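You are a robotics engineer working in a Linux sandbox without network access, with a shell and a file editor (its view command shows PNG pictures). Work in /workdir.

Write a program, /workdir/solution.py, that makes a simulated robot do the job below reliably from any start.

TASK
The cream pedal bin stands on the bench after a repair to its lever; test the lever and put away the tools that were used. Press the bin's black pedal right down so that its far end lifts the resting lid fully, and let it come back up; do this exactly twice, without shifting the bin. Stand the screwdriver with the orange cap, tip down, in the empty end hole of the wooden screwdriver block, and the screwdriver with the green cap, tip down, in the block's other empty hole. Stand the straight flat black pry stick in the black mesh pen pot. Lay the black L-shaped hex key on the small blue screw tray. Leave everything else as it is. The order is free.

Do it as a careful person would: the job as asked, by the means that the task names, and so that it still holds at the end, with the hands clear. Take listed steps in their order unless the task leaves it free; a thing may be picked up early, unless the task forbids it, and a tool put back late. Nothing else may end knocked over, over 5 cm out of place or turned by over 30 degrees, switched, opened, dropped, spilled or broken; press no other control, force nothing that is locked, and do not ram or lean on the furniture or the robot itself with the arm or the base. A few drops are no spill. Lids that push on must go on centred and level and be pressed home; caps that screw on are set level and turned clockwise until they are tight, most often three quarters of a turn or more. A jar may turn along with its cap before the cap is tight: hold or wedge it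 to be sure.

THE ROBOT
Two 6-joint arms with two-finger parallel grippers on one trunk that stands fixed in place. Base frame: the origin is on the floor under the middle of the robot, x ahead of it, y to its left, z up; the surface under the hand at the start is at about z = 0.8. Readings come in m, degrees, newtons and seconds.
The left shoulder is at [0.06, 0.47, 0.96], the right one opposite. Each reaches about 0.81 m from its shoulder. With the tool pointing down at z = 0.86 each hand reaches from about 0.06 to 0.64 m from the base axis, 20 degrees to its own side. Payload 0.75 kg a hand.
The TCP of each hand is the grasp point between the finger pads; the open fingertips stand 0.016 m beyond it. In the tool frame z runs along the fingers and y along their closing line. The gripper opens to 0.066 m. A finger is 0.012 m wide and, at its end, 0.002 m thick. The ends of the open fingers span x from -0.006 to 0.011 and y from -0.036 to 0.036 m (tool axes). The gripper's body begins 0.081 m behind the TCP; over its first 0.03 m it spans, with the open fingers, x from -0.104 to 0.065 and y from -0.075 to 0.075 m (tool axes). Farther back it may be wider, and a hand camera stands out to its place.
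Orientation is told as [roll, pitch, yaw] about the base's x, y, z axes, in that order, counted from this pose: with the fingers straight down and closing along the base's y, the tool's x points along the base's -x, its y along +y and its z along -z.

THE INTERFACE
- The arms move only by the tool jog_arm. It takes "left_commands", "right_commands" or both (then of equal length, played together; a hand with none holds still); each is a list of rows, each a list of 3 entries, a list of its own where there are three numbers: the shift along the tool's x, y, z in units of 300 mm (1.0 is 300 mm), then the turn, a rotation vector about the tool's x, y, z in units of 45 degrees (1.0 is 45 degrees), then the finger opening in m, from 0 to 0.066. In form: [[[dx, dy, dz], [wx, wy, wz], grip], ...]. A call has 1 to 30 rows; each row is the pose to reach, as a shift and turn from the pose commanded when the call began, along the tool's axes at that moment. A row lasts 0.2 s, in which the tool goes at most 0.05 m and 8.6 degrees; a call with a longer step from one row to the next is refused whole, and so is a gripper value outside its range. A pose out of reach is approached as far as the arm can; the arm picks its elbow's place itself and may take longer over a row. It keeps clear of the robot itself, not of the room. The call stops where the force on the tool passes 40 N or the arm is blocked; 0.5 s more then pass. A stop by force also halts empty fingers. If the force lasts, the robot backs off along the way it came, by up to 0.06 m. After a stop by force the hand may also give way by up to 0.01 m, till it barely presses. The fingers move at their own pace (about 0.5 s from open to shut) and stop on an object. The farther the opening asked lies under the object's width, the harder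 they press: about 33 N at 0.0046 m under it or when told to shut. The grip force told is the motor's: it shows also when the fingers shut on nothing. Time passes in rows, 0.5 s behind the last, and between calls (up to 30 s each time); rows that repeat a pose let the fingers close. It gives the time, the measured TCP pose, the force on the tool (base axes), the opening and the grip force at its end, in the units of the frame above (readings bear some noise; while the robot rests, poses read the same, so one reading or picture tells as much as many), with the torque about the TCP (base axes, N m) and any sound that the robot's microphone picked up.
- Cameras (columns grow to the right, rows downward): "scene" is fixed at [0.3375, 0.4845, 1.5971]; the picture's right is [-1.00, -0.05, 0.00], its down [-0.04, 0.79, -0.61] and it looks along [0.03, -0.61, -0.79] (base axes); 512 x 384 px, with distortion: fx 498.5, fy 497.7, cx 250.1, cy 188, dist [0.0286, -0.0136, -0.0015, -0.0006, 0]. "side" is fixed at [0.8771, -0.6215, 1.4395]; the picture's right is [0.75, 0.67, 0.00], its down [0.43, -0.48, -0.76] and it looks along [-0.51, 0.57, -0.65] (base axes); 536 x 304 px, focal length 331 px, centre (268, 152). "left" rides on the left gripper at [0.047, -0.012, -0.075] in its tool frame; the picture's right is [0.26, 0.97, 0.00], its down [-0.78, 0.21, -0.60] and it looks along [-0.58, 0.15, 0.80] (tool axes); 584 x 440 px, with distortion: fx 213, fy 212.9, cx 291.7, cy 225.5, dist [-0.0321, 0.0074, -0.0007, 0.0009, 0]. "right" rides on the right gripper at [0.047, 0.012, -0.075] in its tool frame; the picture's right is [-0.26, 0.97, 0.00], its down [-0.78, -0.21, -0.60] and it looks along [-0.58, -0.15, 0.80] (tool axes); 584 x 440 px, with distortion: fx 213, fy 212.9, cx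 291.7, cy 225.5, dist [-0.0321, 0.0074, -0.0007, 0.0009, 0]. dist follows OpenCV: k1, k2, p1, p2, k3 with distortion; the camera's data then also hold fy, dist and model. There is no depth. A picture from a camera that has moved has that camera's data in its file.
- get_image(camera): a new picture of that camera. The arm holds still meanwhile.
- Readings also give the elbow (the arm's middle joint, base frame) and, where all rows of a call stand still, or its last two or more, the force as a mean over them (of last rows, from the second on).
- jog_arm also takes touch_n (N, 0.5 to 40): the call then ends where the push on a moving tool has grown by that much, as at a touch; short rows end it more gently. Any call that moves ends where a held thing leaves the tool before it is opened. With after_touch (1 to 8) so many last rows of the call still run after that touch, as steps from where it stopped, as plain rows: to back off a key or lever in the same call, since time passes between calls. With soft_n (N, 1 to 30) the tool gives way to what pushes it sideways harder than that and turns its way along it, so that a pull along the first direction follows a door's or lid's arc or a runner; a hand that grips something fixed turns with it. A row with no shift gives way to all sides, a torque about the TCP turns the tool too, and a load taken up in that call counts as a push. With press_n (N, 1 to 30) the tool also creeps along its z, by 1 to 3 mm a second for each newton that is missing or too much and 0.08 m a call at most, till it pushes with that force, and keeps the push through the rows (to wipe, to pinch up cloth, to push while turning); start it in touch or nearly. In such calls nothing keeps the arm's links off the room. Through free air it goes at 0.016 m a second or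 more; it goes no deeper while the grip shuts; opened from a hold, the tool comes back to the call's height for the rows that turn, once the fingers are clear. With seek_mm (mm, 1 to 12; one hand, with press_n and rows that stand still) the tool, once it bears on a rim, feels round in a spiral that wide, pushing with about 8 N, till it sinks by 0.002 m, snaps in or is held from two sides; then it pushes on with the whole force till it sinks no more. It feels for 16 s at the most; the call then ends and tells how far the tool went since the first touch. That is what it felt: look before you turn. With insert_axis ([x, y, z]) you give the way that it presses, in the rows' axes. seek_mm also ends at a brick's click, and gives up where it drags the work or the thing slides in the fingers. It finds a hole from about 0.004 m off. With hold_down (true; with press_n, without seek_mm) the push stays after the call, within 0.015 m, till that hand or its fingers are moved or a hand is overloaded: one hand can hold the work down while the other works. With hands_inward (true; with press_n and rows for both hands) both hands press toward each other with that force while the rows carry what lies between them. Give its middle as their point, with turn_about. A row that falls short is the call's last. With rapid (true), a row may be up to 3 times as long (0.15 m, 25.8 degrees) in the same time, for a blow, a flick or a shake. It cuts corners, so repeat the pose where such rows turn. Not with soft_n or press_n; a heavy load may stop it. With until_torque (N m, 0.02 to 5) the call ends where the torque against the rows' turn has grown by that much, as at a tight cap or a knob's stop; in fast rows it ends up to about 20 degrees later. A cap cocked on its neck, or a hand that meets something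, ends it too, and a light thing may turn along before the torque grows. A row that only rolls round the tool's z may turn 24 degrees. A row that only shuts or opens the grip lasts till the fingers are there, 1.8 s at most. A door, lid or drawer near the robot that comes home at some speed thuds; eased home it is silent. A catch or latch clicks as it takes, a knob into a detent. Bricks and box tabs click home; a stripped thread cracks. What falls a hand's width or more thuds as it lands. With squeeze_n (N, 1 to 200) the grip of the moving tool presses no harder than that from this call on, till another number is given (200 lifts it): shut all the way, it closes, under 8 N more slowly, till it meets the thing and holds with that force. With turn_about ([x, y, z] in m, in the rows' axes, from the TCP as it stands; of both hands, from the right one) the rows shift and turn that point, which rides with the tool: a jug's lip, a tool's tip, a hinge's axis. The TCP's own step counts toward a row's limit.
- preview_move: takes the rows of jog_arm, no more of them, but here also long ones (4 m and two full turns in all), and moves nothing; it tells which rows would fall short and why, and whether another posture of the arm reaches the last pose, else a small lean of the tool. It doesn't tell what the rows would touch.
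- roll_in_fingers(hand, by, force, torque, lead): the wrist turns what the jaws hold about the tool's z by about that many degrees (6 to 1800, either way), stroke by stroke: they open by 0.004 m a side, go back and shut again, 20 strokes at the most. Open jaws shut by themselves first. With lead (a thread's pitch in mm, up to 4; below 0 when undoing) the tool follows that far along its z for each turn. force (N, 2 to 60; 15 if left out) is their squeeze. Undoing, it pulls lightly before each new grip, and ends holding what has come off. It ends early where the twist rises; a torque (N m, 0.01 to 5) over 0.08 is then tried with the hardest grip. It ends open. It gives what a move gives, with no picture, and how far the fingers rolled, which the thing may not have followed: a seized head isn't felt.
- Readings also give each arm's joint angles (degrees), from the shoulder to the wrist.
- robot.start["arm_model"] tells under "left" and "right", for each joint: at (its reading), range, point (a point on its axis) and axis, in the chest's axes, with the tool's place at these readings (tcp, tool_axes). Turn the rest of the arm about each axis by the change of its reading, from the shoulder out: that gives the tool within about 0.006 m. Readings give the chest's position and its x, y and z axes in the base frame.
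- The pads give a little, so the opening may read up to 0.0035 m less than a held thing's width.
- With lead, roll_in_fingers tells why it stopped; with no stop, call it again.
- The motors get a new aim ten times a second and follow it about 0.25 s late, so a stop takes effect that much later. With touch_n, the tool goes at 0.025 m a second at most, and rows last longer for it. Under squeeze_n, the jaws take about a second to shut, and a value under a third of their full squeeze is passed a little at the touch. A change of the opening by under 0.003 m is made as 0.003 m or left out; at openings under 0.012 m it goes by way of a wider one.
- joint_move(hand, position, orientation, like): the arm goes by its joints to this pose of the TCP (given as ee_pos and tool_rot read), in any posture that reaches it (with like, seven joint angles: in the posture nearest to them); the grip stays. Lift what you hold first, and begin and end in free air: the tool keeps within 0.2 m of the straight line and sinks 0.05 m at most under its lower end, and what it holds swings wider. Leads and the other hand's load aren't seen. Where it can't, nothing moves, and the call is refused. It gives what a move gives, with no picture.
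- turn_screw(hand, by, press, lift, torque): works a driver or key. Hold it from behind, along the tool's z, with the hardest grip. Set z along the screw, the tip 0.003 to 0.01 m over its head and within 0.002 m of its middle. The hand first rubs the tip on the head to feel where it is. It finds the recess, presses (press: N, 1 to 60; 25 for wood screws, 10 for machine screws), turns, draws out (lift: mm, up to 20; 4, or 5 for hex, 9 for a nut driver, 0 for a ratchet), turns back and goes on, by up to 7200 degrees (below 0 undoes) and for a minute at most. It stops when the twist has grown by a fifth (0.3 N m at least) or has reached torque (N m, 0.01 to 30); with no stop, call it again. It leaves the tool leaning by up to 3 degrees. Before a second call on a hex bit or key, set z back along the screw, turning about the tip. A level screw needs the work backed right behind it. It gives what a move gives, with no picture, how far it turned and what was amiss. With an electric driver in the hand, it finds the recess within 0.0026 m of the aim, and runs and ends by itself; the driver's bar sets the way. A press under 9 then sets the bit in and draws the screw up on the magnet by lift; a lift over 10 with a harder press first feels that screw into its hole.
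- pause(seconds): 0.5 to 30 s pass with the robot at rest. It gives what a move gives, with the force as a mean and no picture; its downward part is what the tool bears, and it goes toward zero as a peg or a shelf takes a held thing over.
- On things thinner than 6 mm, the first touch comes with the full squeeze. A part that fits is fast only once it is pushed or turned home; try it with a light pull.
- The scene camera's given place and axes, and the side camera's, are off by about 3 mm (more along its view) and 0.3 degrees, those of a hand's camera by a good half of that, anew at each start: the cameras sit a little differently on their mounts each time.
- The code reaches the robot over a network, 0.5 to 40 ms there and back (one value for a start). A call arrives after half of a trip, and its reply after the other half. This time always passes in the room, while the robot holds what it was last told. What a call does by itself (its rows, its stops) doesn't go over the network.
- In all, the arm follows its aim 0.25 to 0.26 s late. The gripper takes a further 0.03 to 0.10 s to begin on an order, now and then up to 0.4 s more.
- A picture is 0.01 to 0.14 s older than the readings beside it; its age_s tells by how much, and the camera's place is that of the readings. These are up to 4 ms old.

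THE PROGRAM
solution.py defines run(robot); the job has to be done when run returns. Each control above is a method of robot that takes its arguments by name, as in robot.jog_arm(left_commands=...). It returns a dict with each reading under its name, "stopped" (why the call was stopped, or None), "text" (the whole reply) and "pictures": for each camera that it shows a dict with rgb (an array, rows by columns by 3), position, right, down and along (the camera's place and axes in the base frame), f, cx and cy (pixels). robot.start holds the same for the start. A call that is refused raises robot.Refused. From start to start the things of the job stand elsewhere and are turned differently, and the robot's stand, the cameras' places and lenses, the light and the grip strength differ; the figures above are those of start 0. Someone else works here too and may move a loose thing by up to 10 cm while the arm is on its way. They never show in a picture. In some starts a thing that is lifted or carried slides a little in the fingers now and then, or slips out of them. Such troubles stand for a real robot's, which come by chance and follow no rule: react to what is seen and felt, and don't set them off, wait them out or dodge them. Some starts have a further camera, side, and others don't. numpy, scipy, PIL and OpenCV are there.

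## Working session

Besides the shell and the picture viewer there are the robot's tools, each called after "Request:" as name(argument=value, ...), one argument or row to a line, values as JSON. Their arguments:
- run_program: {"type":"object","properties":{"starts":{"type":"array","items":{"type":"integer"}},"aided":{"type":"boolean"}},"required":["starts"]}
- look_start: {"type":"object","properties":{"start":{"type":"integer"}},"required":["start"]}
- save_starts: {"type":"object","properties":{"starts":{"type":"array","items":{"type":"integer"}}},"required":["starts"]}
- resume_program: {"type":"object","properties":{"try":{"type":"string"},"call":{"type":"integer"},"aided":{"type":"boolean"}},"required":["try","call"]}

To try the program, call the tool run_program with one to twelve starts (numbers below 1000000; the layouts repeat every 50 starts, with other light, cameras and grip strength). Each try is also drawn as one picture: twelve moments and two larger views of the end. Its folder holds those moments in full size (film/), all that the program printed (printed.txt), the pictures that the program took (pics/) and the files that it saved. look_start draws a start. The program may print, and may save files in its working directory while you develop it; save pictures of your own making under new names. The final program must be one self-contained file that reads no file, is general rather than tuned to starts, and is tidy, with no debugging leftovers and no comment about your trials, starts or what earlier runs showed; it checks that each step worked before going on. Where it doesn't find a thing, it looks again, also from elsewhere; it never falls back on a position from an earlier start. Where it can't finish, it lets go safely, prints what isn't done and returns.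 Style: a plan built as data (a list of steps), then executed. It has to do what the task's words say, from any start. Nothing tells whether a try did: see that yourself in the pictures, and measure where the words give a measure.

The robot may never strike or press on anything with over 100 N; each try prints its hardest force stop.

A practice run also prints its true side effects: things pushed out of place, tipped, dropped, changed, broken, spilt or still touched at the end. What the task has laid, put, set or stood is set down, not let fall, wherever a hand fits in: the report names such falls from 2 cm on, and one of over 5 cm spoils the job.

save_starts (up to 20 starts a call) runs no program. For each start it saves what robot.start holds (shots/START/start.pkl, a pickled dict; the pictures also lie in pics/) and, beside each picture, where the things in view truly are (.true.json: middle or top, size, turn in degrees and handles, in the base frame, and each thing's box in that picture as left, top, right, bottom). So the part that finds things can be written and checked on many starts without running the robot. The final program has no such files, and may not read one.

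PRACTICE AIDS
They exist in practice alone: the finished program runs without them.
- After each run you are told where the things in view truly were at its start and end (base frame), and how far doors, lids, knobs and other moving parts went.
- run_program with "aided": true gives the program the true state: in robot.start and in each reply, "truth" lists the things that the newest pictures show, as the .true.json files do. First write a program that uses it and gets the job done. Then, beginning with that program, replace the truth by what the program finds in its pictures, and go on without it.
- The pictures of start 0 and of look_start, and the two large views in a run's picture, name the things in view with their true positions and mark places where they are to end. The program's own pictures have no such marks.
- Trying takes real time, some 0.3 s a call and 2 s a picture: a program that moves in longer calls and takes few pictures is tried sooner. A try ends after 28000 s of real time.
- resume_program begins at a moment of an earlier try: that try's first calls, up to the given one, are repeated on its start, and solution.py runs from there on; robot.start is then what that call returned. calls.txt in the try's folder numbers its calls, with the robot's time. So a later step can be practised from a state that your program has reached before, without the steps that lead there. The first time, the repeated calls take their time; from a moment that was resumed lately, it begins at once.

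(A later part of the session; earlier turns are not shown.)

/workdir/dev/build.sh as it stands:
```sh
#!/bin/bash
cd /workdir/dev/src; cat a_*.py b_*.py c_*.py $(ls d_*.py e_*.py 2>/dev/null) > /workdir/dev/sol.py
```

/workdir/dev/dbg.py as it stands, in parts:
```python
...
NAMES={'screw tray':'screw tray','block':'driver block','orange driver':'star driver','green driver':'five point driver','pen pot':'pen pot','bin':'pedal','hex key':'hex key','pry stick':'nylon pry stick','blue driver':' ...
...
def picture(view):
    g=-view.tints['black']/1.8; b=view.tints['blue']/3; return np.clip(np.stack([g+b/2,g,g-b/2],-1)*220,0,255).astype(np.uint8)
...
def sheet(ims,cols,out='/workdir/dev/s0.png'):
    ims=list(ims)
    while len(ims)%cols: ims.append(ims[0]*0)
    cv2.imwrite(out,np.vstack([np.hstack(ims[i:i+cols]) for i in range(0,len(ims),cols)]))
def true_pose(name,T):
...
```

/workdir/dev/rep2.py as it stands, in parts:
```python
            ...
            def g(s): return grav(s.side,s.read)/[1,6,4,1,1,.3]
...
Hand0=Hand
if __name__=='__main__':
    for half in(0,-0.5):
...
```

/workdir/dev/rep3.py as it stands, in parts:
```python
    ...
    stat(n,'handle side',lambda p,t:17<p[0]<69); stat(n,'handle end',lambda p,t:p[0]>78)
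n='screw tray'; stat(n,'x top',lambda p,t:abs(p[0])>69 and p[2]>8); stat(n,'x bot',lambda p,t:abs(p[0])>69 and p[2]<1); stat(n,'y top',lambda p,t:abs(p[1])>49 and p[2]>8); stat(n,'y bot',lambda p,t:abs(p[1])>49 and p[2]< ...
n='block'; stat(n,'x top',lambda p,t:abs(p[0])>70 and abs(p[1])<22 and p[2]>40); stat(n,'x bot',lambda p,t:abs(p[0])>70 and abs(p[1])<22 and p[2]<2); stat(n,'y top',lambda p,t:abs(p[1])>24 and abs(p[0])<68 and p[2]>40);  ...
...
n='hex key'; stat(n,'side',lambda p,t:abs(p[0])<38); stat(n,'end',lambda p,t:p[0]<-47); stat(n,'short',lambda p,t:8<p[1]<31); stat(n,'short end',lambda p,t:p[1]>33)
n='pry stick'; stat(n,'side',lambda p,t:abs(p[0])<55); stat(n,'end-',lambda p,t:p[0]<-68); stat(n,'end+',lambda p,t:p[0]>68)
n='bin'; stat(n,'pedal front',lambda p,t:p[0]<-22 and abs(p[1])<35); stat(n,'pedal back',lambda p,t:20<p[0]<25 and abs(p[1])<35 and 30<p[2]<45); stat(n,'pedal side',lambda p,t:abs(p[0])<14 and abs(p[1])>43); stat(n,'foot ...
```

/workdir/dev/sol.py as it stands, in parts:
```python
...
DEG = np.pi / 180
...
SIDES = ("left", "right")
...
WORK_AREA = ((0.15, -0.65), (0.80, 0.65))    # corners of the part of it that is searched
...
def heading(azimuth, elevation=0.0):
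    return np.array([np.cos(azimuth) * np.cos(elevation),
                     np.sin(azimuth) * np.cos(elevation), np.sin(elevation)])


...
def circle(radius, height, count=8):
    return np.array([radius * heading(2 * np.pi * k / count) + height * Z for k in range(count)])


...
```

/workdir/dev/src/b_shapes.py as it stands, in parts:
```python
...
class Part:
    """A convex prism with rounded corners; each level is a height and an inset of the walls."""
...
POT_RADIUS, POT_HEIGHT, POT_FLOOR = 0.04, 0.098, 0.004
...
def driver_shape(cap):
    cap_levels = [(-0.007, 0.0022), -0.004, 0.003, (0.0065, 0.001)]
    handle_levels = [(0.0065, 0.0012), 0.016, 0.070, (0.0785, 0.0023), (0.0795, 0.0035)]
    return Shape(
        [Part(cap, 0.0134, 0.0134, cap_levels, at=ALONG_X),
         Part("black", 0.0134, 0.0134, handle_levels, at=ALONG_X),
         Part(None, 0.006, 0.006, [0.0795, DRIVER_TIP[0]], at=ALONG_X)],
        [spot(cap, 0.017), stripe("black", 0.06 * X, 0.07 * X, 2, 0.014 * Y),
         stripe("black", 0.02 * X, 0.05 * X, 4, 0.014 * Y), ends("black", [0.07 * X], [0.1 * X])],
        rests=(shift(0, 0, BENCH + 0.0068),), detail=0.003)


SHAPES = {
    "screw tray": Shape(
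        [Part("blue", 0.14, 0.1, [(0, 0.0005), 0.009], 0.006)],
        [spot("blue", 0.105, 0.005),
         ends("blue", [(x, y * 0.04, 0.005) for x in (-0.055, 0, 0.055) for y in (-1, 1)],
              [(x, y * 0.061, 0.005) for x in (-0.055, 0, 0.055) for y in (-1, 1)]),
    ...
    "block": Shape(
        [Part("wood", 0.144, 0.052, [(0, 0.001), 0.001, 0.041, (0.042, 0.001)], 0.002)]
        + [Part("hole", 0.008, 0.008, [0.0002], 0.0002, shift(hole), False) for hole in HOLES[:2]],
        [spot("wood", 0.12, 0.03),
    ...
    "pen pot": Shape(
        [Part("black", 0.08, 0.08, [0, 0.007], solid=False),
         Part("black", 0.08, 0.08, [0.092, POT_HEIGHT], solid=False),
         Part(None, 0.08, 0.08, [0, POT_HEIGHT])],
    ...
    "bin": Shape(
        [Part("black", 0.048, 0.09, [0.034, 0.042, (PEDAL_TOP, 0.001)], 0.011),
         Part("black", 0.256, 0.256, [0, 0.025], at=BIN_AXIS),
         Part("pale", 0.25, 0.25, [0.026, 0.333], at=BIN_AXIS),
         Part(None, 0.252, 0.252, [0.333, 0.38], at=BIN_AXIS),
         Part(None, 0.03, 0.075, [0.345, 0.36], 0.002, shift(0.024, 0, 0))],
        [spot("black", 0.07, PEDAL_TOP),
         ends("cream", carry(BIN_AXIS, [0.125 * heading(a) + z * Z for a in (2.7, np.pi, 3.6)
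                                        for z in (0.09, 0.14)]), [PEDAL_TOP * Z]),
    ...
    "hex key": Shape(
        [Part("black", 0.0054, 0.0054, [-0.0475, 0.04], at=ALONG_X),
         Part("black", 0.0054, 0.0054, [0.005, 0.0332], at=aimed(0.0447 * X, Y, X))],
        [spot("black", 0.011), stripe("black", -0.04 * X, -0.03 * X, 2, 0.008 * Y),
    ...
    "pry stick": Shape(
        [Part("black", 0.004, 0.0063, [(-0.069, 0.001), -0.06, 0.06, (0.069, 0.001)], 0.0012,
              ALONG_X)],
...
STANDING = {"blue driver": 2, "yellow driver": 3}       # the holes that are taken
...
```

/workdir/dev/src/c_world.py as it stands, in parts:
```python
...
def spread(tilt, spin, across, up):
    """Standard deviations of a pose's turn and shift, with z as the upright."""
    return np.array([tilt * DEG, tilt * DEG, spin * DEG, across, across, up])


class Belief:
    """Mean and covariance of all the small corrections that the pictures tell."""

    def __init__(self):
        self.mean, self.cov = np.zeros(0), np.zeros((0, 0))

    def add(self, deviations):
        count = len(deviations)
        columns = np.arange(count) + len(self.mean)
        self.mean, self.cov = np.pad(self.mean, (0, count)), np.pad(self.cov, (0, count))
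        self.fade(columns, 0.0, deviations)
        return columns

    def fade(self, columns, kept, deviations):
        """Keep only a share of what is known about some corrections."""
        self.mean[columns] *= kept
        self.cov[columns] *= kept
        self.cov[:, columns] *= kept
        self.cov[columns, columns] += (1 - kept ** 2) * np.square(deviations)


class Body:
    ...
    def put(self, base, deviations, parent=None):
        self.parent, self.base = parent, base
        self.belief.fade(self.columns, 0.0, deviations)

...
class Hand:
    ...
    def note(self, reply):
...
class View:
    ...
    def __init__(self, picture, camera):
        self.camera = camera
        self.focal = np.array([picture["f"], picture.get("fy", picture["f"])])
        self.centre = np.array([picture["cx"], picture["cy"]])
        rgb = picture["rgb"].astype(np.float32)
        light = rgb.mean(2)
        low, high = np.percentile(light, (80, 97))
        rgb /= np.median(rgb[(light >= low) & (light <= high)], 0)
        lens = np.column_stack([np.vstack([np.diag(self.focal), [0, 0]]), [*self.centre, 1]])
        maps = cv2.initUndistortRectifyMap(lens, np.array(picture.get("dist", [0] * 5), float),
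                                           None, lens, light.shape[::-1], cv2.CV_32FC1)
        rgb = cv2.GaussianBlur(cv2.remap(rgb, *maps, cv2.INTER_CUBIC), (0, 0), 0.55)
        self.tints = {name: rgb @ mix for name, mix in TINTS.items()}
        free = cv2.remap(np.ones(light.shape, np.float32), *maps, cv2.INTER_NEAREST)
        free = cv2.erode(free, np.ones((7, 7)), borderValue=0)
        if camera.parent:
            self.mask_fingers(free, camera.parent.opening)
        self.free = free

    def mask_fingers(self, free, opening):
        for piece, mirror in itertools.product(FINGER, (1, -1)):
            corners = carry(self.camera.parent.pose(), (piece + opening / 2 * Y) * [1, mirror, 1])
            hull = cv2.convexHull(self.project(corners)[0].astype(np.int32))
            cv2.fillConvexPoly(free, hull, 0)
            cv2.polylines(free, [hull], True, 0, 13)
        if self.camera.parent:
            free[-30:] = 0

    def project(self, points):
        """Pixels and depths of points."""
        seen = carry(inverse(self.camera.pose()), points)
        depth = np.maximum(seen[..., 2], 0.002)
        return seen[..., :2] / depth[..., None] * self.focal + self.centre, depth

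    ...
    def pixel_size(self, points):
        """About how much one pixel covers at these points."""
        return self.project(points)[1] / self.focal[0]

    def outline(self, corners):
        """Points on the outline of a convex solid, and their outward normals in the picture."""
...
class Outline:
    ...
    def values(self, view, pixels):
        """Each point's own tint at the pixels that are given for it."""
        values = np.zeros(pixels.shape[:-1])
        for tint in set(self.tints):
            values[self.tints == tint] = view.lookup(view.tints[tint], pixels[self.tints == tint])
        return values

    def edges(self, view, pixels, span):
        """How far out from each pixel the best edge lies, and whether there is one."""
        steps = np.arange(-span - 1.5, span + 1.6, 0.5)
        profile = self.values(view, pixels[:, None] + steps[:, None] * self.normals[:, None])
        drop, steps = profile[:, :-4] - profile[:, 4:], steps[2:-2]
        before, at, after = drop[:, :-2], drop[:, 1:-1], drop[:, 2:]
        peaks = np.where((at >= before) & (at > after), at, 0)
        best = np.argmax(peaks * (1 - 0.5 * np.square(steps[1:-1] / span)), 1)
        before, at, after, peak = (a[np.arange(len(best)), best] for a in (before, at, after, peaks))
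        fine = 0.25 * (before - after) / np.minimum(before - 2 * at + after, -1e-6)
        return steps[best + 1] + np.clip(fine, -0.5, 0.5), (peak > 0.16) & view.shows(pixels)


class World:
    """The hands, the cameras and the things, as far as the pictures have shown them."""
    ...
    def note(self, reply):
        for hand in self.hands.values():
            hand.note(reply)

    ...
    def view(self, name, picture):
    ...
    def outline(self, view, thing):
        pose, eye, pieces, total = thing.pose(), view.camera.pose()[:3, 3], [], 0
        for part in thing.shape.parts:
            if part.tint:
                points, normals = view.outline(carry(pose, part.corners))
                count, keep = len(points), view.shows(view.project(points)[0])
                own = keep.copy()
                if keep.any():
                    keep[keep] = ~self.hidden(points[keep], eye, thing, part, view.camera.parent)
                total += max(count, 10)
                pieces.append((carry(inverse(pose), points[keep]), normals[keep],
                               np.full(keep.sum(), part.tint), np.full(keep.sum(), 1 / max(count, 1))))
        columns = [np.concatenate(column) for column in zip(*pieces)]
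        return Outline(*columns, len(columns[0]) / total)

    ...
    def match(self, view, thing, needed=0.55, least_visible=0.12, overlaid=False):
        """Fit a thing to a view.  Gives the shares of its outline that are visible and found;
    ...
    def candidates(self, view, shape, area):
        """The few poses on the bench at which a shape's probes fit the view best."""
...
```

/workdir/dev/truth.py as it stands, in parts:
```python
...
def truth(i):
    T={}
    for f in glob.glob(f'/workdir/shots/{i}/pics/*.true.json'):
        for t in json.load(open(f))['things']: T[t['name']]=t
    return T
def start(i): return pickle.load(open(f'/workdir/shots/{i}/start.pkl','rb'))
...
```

View /workdir/dev/s0.png

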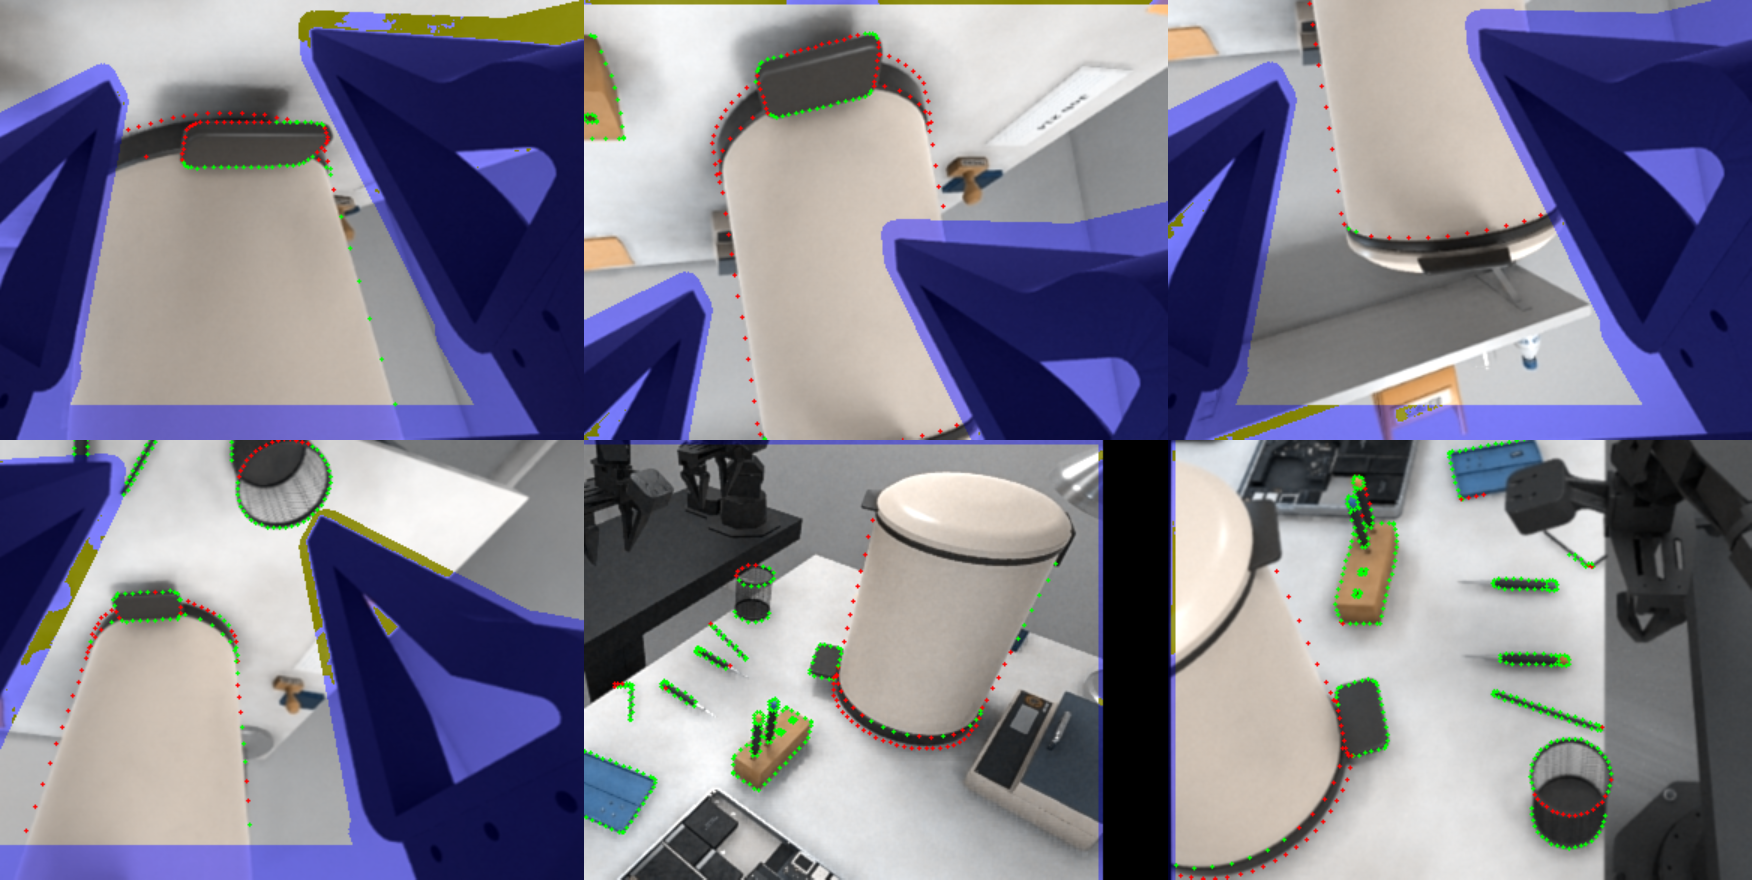

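```bash
cd /workdir/dev/src; python - <<'E'
s=open('b_shapes.py').read()
def rep(a,b):
    global s
    assert a in s,a; s=s.replace(a,b)
rep('Part(cap, 0.0134, 0.0134','Part(cap, 0.014, 0.014'); rep('Part("black", 0.0134, 0.0134','Part("black", 0.014, 0.014')
rep('cap_levels = [(-0.007, 0.0022), -0.004, 0.003, (0.0065, 0.001)]','cap_levels = [(-0.007, 0.0024), -0.004, 0.003, (0.0064, 0.0012)]')
rep('[(0.0065, 0.0012), 0.016, 0.070, (0.0785, 0.0023), (0.0795, 0.0035)]','[(0.0064, 0.0014), 0.016, 0.070, (0.0785, 0.0024), (0.0795, 0.0036)]')
rep('BENCH + 0.0068','BENCH + 0.007')
rep('Part("blue", 0.14, 0.1, [(0, 0.0005), 0.009], 0.006)','Part("blue", 0.1404, 0.1004, [0, 0.009], 0.006)')
rep('Part("wood", 0.144, 0.052, [(0, 0.001), 0.001, 0.041, (0.042, 0.001)], 0.002)','Part("wood", 0.1444, 0.0524, [0, 0.042], 0.002)')
rep('Part("hole", 0.008, 0.008,','Part("hole", 0.0088, 0.0088,')
rep('[Part("black", 0.08, 0.08, [0, 0.007], solid=False),\n         Part("black", 0.08, 0.08, [0.092, POT_HEIGHT], solid=False),','[Part("black", 0.0804, 0.0804, [0, 0.007], solid=False),\n         Part("black", 0.081, 0.081, [0.0915, POT_HEIGHT], solid=False),')
rep('0.048, 0.09, [0.034','0.048, 0.092, [0.034'); rep('0.256, 0.256, [0, 0.025]','0.248, 0.248, [0, 0.024]'); rep('0.25, 0.25, [0.026, 0.333]','0.243, 0.243, [0.025, 0.336]'); rep('0.252, 0.252, [0.333, 0.38]','0.25, 0.25, [0.336, 0.38]')
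rep('0.125 * heading(a)','0.12 * heading(a)')
rep('0.0054, 0.0054, [-0.0475','0.0058, 0.0058, [-0.0475'); rep('0.0054, 0.0054, [0.005','0.0058, 0.0058, [0.005'); rep('0.004, 0.0063','0.0042, 0.0068')
open('b_shapes.py','w').write(s)
s=open('c_world.py').read()
rep('np.array([picture["cx"], picture["cy"]])','np.array([picture["cx"], picture["cy"]]) - 0.5')
rep('return steps[best + 1] + np.clip(fine, -0.5, 0.5), (peak','return steps[best + 1] + np.clip(fine, -0.5, 0.5) + 0.3, (peak')
rep('''        if self.camera.parent:
            free[-30:] = 0''','''        free[-30:] = 0''')
rep('''                own = keep.copy()
''','')
open('c_world.py','w').write(s)
E
../build.sh; cd /workdir; python dev/rep3.py | grep -E "^bin|^block|chi|handle side|^scre|^pen"; cat > dev/det.py <<'E'
from dbg import *
import multiprocessing as mp
def one(i):
    S=start(i); T=truth(i); out=[]
    for n in NAMES.values():
        if n not in T:
            for j in IDS:
                if j%50==i%50: T={**truth(j),**T}
    w=World(); w.note(S); w.debug_log=lambda *a:None
    for c,p in sorted(S['pictures'].items(),key=lambda a:a[0] in SIDES):
        v=w.view(c,p)
        for t in w.things.values():
            if t.name in STANDING or NAMES[t.name] not in T: continue
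            w.debug_scores=[]; keep=w.belief.mean.copy(),w.belief.cov.copy(); cands=w.candidates(v,t.shape,WORK_AREA); tp=true_pose(t.name,T)
            t.put(tp,spread(0,0,0,0)); vis0=w.outline(v,t).visible; px0=float(v.pixel_size(tp[:3,3])); out.append((i,c,t.name,-1,0,0,vis0,0,0,px0,0))
            for k,(pose,sc) in enumerate(zip(cands,w.debug_scores)):
                t.put(pose,spread(0.2,15,0.05,0.0003)); vis,f=w.match(v,t,0.01,0.3,True); P=t.pose()
                d=np.linalg.norm((P-tp)[:2,3]); a=abs(np.arccos(np.clip(P[:3,0]@tp[:3,0],-1,1))/DEG)
                if t.name in('screw tray','pry stick'): a=min(a,180-a)
                if t.name=='pen pot': a=0
                out.append((i,c,t.name,k,sc,f,vis,d,a,float(v.pixel_size(P[:3,3])),P[:2,3]))
                w.belief.mean,w.belief.cov=keep[0].copy(),keep[1].copy()
            t.base=None
    return out
if __name__=='__main__':
    cv2.setNumThreads(1)
    with mp.Pool(2) as p: R=sum(p.map(one,IDS[:int(sys.argv[1])]),[])
    pickle.dump(R,open('/tmp/det.pkl','wb'))
E
cat > dev/det2.py <<'E'
from dbg import *
R=pickle.load(open('/tmp/det.pkl','rb')); np.set_printoptions(precision=2)
for n,sh in SHAPES.items():
    if n in STANDING: continue
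    for fixed in(1,0):
        A=[r for r in R if r[2]==n and (r[1] not in SIDES)==fixed]; C=[r for r in A if r[3]>=0]
        ok=lambda r:r[7]<(0.02 if fixed else 0.07) and r[8]<20
        good=[r for r in C if ok(r) and r[3]==0]; bad=[r for r in C if not ok(r) and r[5]>0.6 and not any(ok(g) and g[:2]==r[:2] and g[3]<r[3] and g[5]>0.7 for g in C)]
        exp=[r for r in A if r[3]<0 and r[6]>0.7 and r[9]<sh.detail]; miss=[r[:2] for r in exp if not any(g[:2]==r[:2] and ok(g) and g[5]>0.7 for g in C)]
        print(n,'fixed' if fixed else 'hand','exp',len(exp),'good',len(good),'score',np.percentile([r[4] for r in good] or [0],[0,10,50]),'share',np.percentile([r[5] for r in good] or [0],[0,10,50]),'miss',len(miss),miss[:6])
        bad.sort(key=lambda r:-r[4]-r[5]); print('     false',len(bad),*['%d%s s%.2f f%.2f v%.1f d%.2f a%.0f|'%(r[0],r[1][:2],*r[4:9]) for r in bad[:5]])
E
time OMP_NUM_THREADS=1 OPENBLAS_NUM_THREADS=1 python dev/det.py 50; python dev/det2.py
```

```text
runs/005_start0 half -0.5 sag 0 n 334 chi sum 214 wob [ 0.03  0.06  0.07  0.07  0.09  0.09]
runs/006_start0 half -0.5 sag 0 n 147 chi sum 170 wob [ 0.07  0.1   0.09  0.12  0.14  0.1 ]
orange driver handle side      n  1000 mean px  0.12 =  0.37 px + -0.28 mm  mad 0.12  px 0.6-1.7
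green driver  handle side      n   942 mean px  0.14 =  0.34 px + -0.24 mm  mad 0.13  px 0.6-1.8
blue driver   handle side      n   478 mean px  0.07 =  0.18 px + -0.17 mm  mad 0.13  px 0.7-2.1
screw tray    x top            n   357 mean px  0.09 =  0.02 px +  0.09 mm  mad 0.14  px 0.6-3.0
screw tray    x bot            n   105 mean px -0.04 =  0.20 px + -0.40 mm  mad 0.21  px 0.9-2.9
screw tray    y top            n   373 mean px -0.13 = -0.36 px +  0.36 mm  mad 0.17  px 0.5-3.1
screw tray    y bot            n   494 mean px -0.09 = -0.64 px +  0.90 mm  mad 0.15  px 0.5-2.6
screw tray    corner           n   275 mean px -0.36 = -0.57 px +  0.38 mm  mad 0.28  px 0.6-3.1
block         x top            n   198 mean px  0.15 = -0.06 px +  0.35 mm  mad 0.12  px 0.9-2.3
block         x bot            n   132 mean px -0.20 = -0.31 px +  0.17 mm  mad 0.16  px 0.8-2.2
block         y top            n   442 mean px  0.02 =  0.06 px + -0.05 mm  mad 0.11  px 0.7-2.3
block         y bot            n   722 mean px -0.23 = -0.38 px +  0.24 mm  mad 0.15  px 0.6-2.3
block         vert             n   306 mean px -0.37 = -0.39 px +  0.03 mm  mad 0.17  px 0.9-2.3
block         hole             n   869 mean px  0.20 =  0.37 px + -0.27 mm  mad 0.18  px 0.6-2.1
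pen pot       foot             n   477 mean px  0.00 =  0.28 px + -0.38 mm  mad 0.24  px 0.7-2.2
pen pot       foot top         n    50 mean px  0.41 =  0.14 px +  0.42 mm  mad 0.28  px 0.8-2.3
pen pot       rim low          n   331 mean px  0.32 =  0.36 px + -0.06 mm  mad 0.38  px 0.5-1.7
pen pot       rim              n   370 mean px  0.02 =  0.25 px + -0.26 mm  mad 0.21  px 0.6-1.7
bin           pedal front      n   267 mean px  0.24 =  0.27 px + -0.02 mm  mad 0.21  px 0.7-2.2
bin           pedal back       n   298 mean px -0.05 =  0.34 px + -0.55 mm  mad 0.18  px 0.8-2.3
bin           pedal side       n   123 mean px  0.81 =  0.95 px + -0.23 mm  mad 0.35  px 0.8-2.1
bin           foot             n   452 mean px -0.34 =  0.33 px + -1.32 mm  mad 0.21  px 0.9-2.8
bin           body low         n   210 mean px -0.01 =  0.71 px + -1.37 mm  mad 0.15  px 1.0-2.8
bin           body             n   200 mean px  0.72 =  0.73 px + -0.04 mm  mad 0.21  px 1.0-2.6
bin           body top         n    55 mean px  0.61 = -0.89 px +  2.34 mm  mad 0.15  px 0.9-2.1
screw tray fixed exp 83 good 69 score [0.58 0.92 1.  ] share [0.   0.83 1.  ] miss 20 [(2, 'side'), (3, 'scene'), (5, 'side'), (6, 'side'), (7, 'side'), (11, 'scene')]
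     false 62 7si s1.00 f1.00 v0.8 d0.04 a0| 7si s1.00 f1.00 v0.8 d0.04 a0| 14si s1.00 f1.00 v0.6 d0.03 a1| 14si s1.00 f1.00 v0.6 d0.03 a1| 15sc s1.00 f1.00 v0.7 d0.02 a0|
screw tray hand exp 24 good 41 score [0.56 0.62 0.81] share [0.38 0.95 1.  ] miss 1 [(25, 'right')]
     false 0
block fixed exp 78 good 79 score [0.74 0.82 0.96] share [0.56 0.81 0.94] miss 7 [(5, 'side'), (6, 'side'), (7, 'side'), (13, 'side'), (20, 'scene'), (22, 'scene')]
     false 0
block hand exp 28 good 34 score [0.78 0.78 0.96] share [0.4  0.92 0.96] miss 0 []
     false 0
orange driver fixed exp 68 good 68 score [0.9  0.98 1.  ] share [0.58 0.92 1.  ] miss 0 []
     false 1 17si s0.57 f0.74 v0.8 d0.25 a73|
orange driver hand exp 84 good 72 score [0.58 1.   1.  ] share [0.53 0.97 1.  ] miss 17 [(0, 'right'), (6, 'right'), (15, 'right'), (17, 'right'), (20, 'right'), (22, 'left')]
     false 0
green driver fixed exp 71 good 71 score [0.96 1.   1.  ] share [0.88 0.91 1.  ] miss 1 [(5, 'scene')]
     false 15 5sc s1.00 f1.00 v0.9 d0.02 a3| 5sc s0.83 f1.00 v0.9 d0.02 a3| 15si s0.86 f0.89 v0.8 d0.20 a64| 45si s0.86 f0.82 v0.8 d0.20 a67| 11si s0.88 f0.78 v0.8 d0.21 a66|
green driver hand exp 84 good 66 score [0.8 1.  1. ] share [0.87 0.97 1.  ] miss 18 [(6, 'left'), (8, 'left'), (11, 'left'), (12, 'left'), (14, 'left'), (17, 'left')]
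     false 16 25ri s1.00 f0.83 v0.8 d0.26 a174| 32ri s1.00 f0.83 v0.8 d0.27 a177| 19ri s1.00 f0.81 v0.8 d0.25 a176| 1ri s0.99 f0.82 v0.8 d0.26 a176| 1ri s1.00 f0.80 v0.8 d0.28 a176|
pen pot fixed exp 93 good 91 score [0.57 0.7  0.84] share [0.   0.75 0.83] miss 9 [(4, 'scene'), (11, 'scene'), (14, 'side'), (16, 'scene'), (42, 'side'), (43, 'scene')]
     false 1 16sc s0.89 f0.96 v0.8 d0.03 a0|
pen pot hand exp 23 good 54 score [0.56 0.6  0.74] share [0.   0.7  0.81] miss 3 [(1, 'left'), (32, 'left'), (33, 'left')]
     false 0
bin fixed exp 0 good 62 score [0.92 0.99 1.  ] share [0.   0.25 0.75] miss 0 []
     false 2 16sc s0.97 f0.83 v0.5 d0.04 a0| 30sc s1.00 f0.69 v0.6 d0.03 a10|
bin hand exp 0 good 50 score [0.98 0.99 1.  ] share [0.21 0.72 0.82] miss 0 []
     false 0
hex key fixed exp 53 good 58 score [0.84 0.94 1.  ] share [0.   0.9  0.93] miss 0 []
     false 48 0si s0.79 f0.90 v1.0 d0.19 a29| 45si s0.82 f0.84 v1.0 d0.27 a115| 43si s0.77 f0.86 v1.0 d0.11 a112| 15si s0.74 f0.85 v1.0 d0.22 a101| 45si s0.81 f0.75 v1.0 d0.18 a114|
hex key hand exp 75 good 75 score [0.65 0.87 1.  ] share [0.32 0.91 0.94] miss 3 [(5, 'left'), (29, 'left'), (38, 'left')]
     false 18 12le s0.87 f0.89 v1.0 d0.13 a19| 12le s0.82 f0.92 v0.9 d0.15 a161| 45le s0.81 f0.87 v0.9 d0.15 a119| 6le s0.84 f0.81 v1.0 d0.30 a173| 45le s0.82 f0.82 v1.0 d0.16 a62|
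pry stick fixed exp 62 good 60 score [0.78 0.94 1.  ] share [0.82 0.92 1.  ] miss 2 [(4, 'scene'), (32, 'scene')]
     false 70 39sc s0.87 f1.00 v1.0 d0.48 a71| 39sc s0.87 f1.00 v1.0 d0.48 a71| 18sc s0.80 f1.00 v1.0 d0.46 a72| 18sc s0.80 f1.00 v1.0 d0.46 a72| 39sc s0.85 f0.94 v1.0 d0.38 a71|
pry stick hand exp 83 good 80 score [0.65 0.84 1.  ] share [0.59 0.82 0.98] miss 5 [(15, 'left'), (25, 'right'), (29, 'right'), (41, 'right'), (45, 'right')]
     false 19 30ri s0.70 f1.00 v0.9 d0.45 a13| 30ri s0.70 f0.97 v0.9 d0.45 a13| 11ri s0.70 f0.88 v1.0 d0.47 a44| 4ri s0.71 f0.87 v1.0 d0.64 a19| 17ri s0.71 f0.85 v1.0 d0.63 a81|
real	5m29.037s
user	7m58.897s
sys	0m38.832s
```

```bash
cd /workdir; cat > dev/det3.py <<'E'
from dbg import *
R=pickle.load(open('/tmp/det.pkl','rb')); ims=[]
def crop(i,c,xy,label):
    S=start(i); w=World(); w.note(S); v=w.view(c,S['pictures'][c]); u=v.project(np.array([*xy,0.8]))[0]; im=cv2.getRectSubPix(S['pictures'][c]['rgb'][:,:,::-1].copy(),(110,110),tuple(map(float,u)))
    im=cv2.resize(im,None,fx=2,fy=2,interpolation=cv2.INTER_CUBIC); cv2.circle(im,(110,110),3,(0,0,255),1); cv2.putText(im,label,(2,12),0,0.4,(0,0,255),1); return im
for n in sys.argv[1:]:
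    C=[r for r in R if r[2]==n and r[1] in SIDES and r[3]>=0]; ok=lambda r:r[7]<0.07 and r[8]<20
    bad=[r for r in C if not ok(r) and r[5]>0.6 and not any(ok(g) and g[:2]==r[:2] and g[3]<r[3] and g[5]>0.7 for g in C)]; bad.sort(key=lambda r:-r[4]-r[5])
    a=[crop(r[0],r[1],r[10],'F %d%s s%.2f f%.2f'%(r[0],r[1][0],r[4],r[5])) for r in bad[:8]]; ims+=a+[np.zeros((220,220,3),np.uint8)]*(8-len(a))
    good=sorted([r for r in C if ok(r) and r[3]==0],key=lambda r:r[4]+r[5])[:8]; ims+=[crop(r[0],r[1],r[10],'T %d%s s%.2f f%.2f'%(r[0],r[1][0],r[4],r[5])) for r in good]
sheet(ims,8)
E
python dev/det3.py "hex key" "pry stick" "pen pot"
```

```text
(no output)
```

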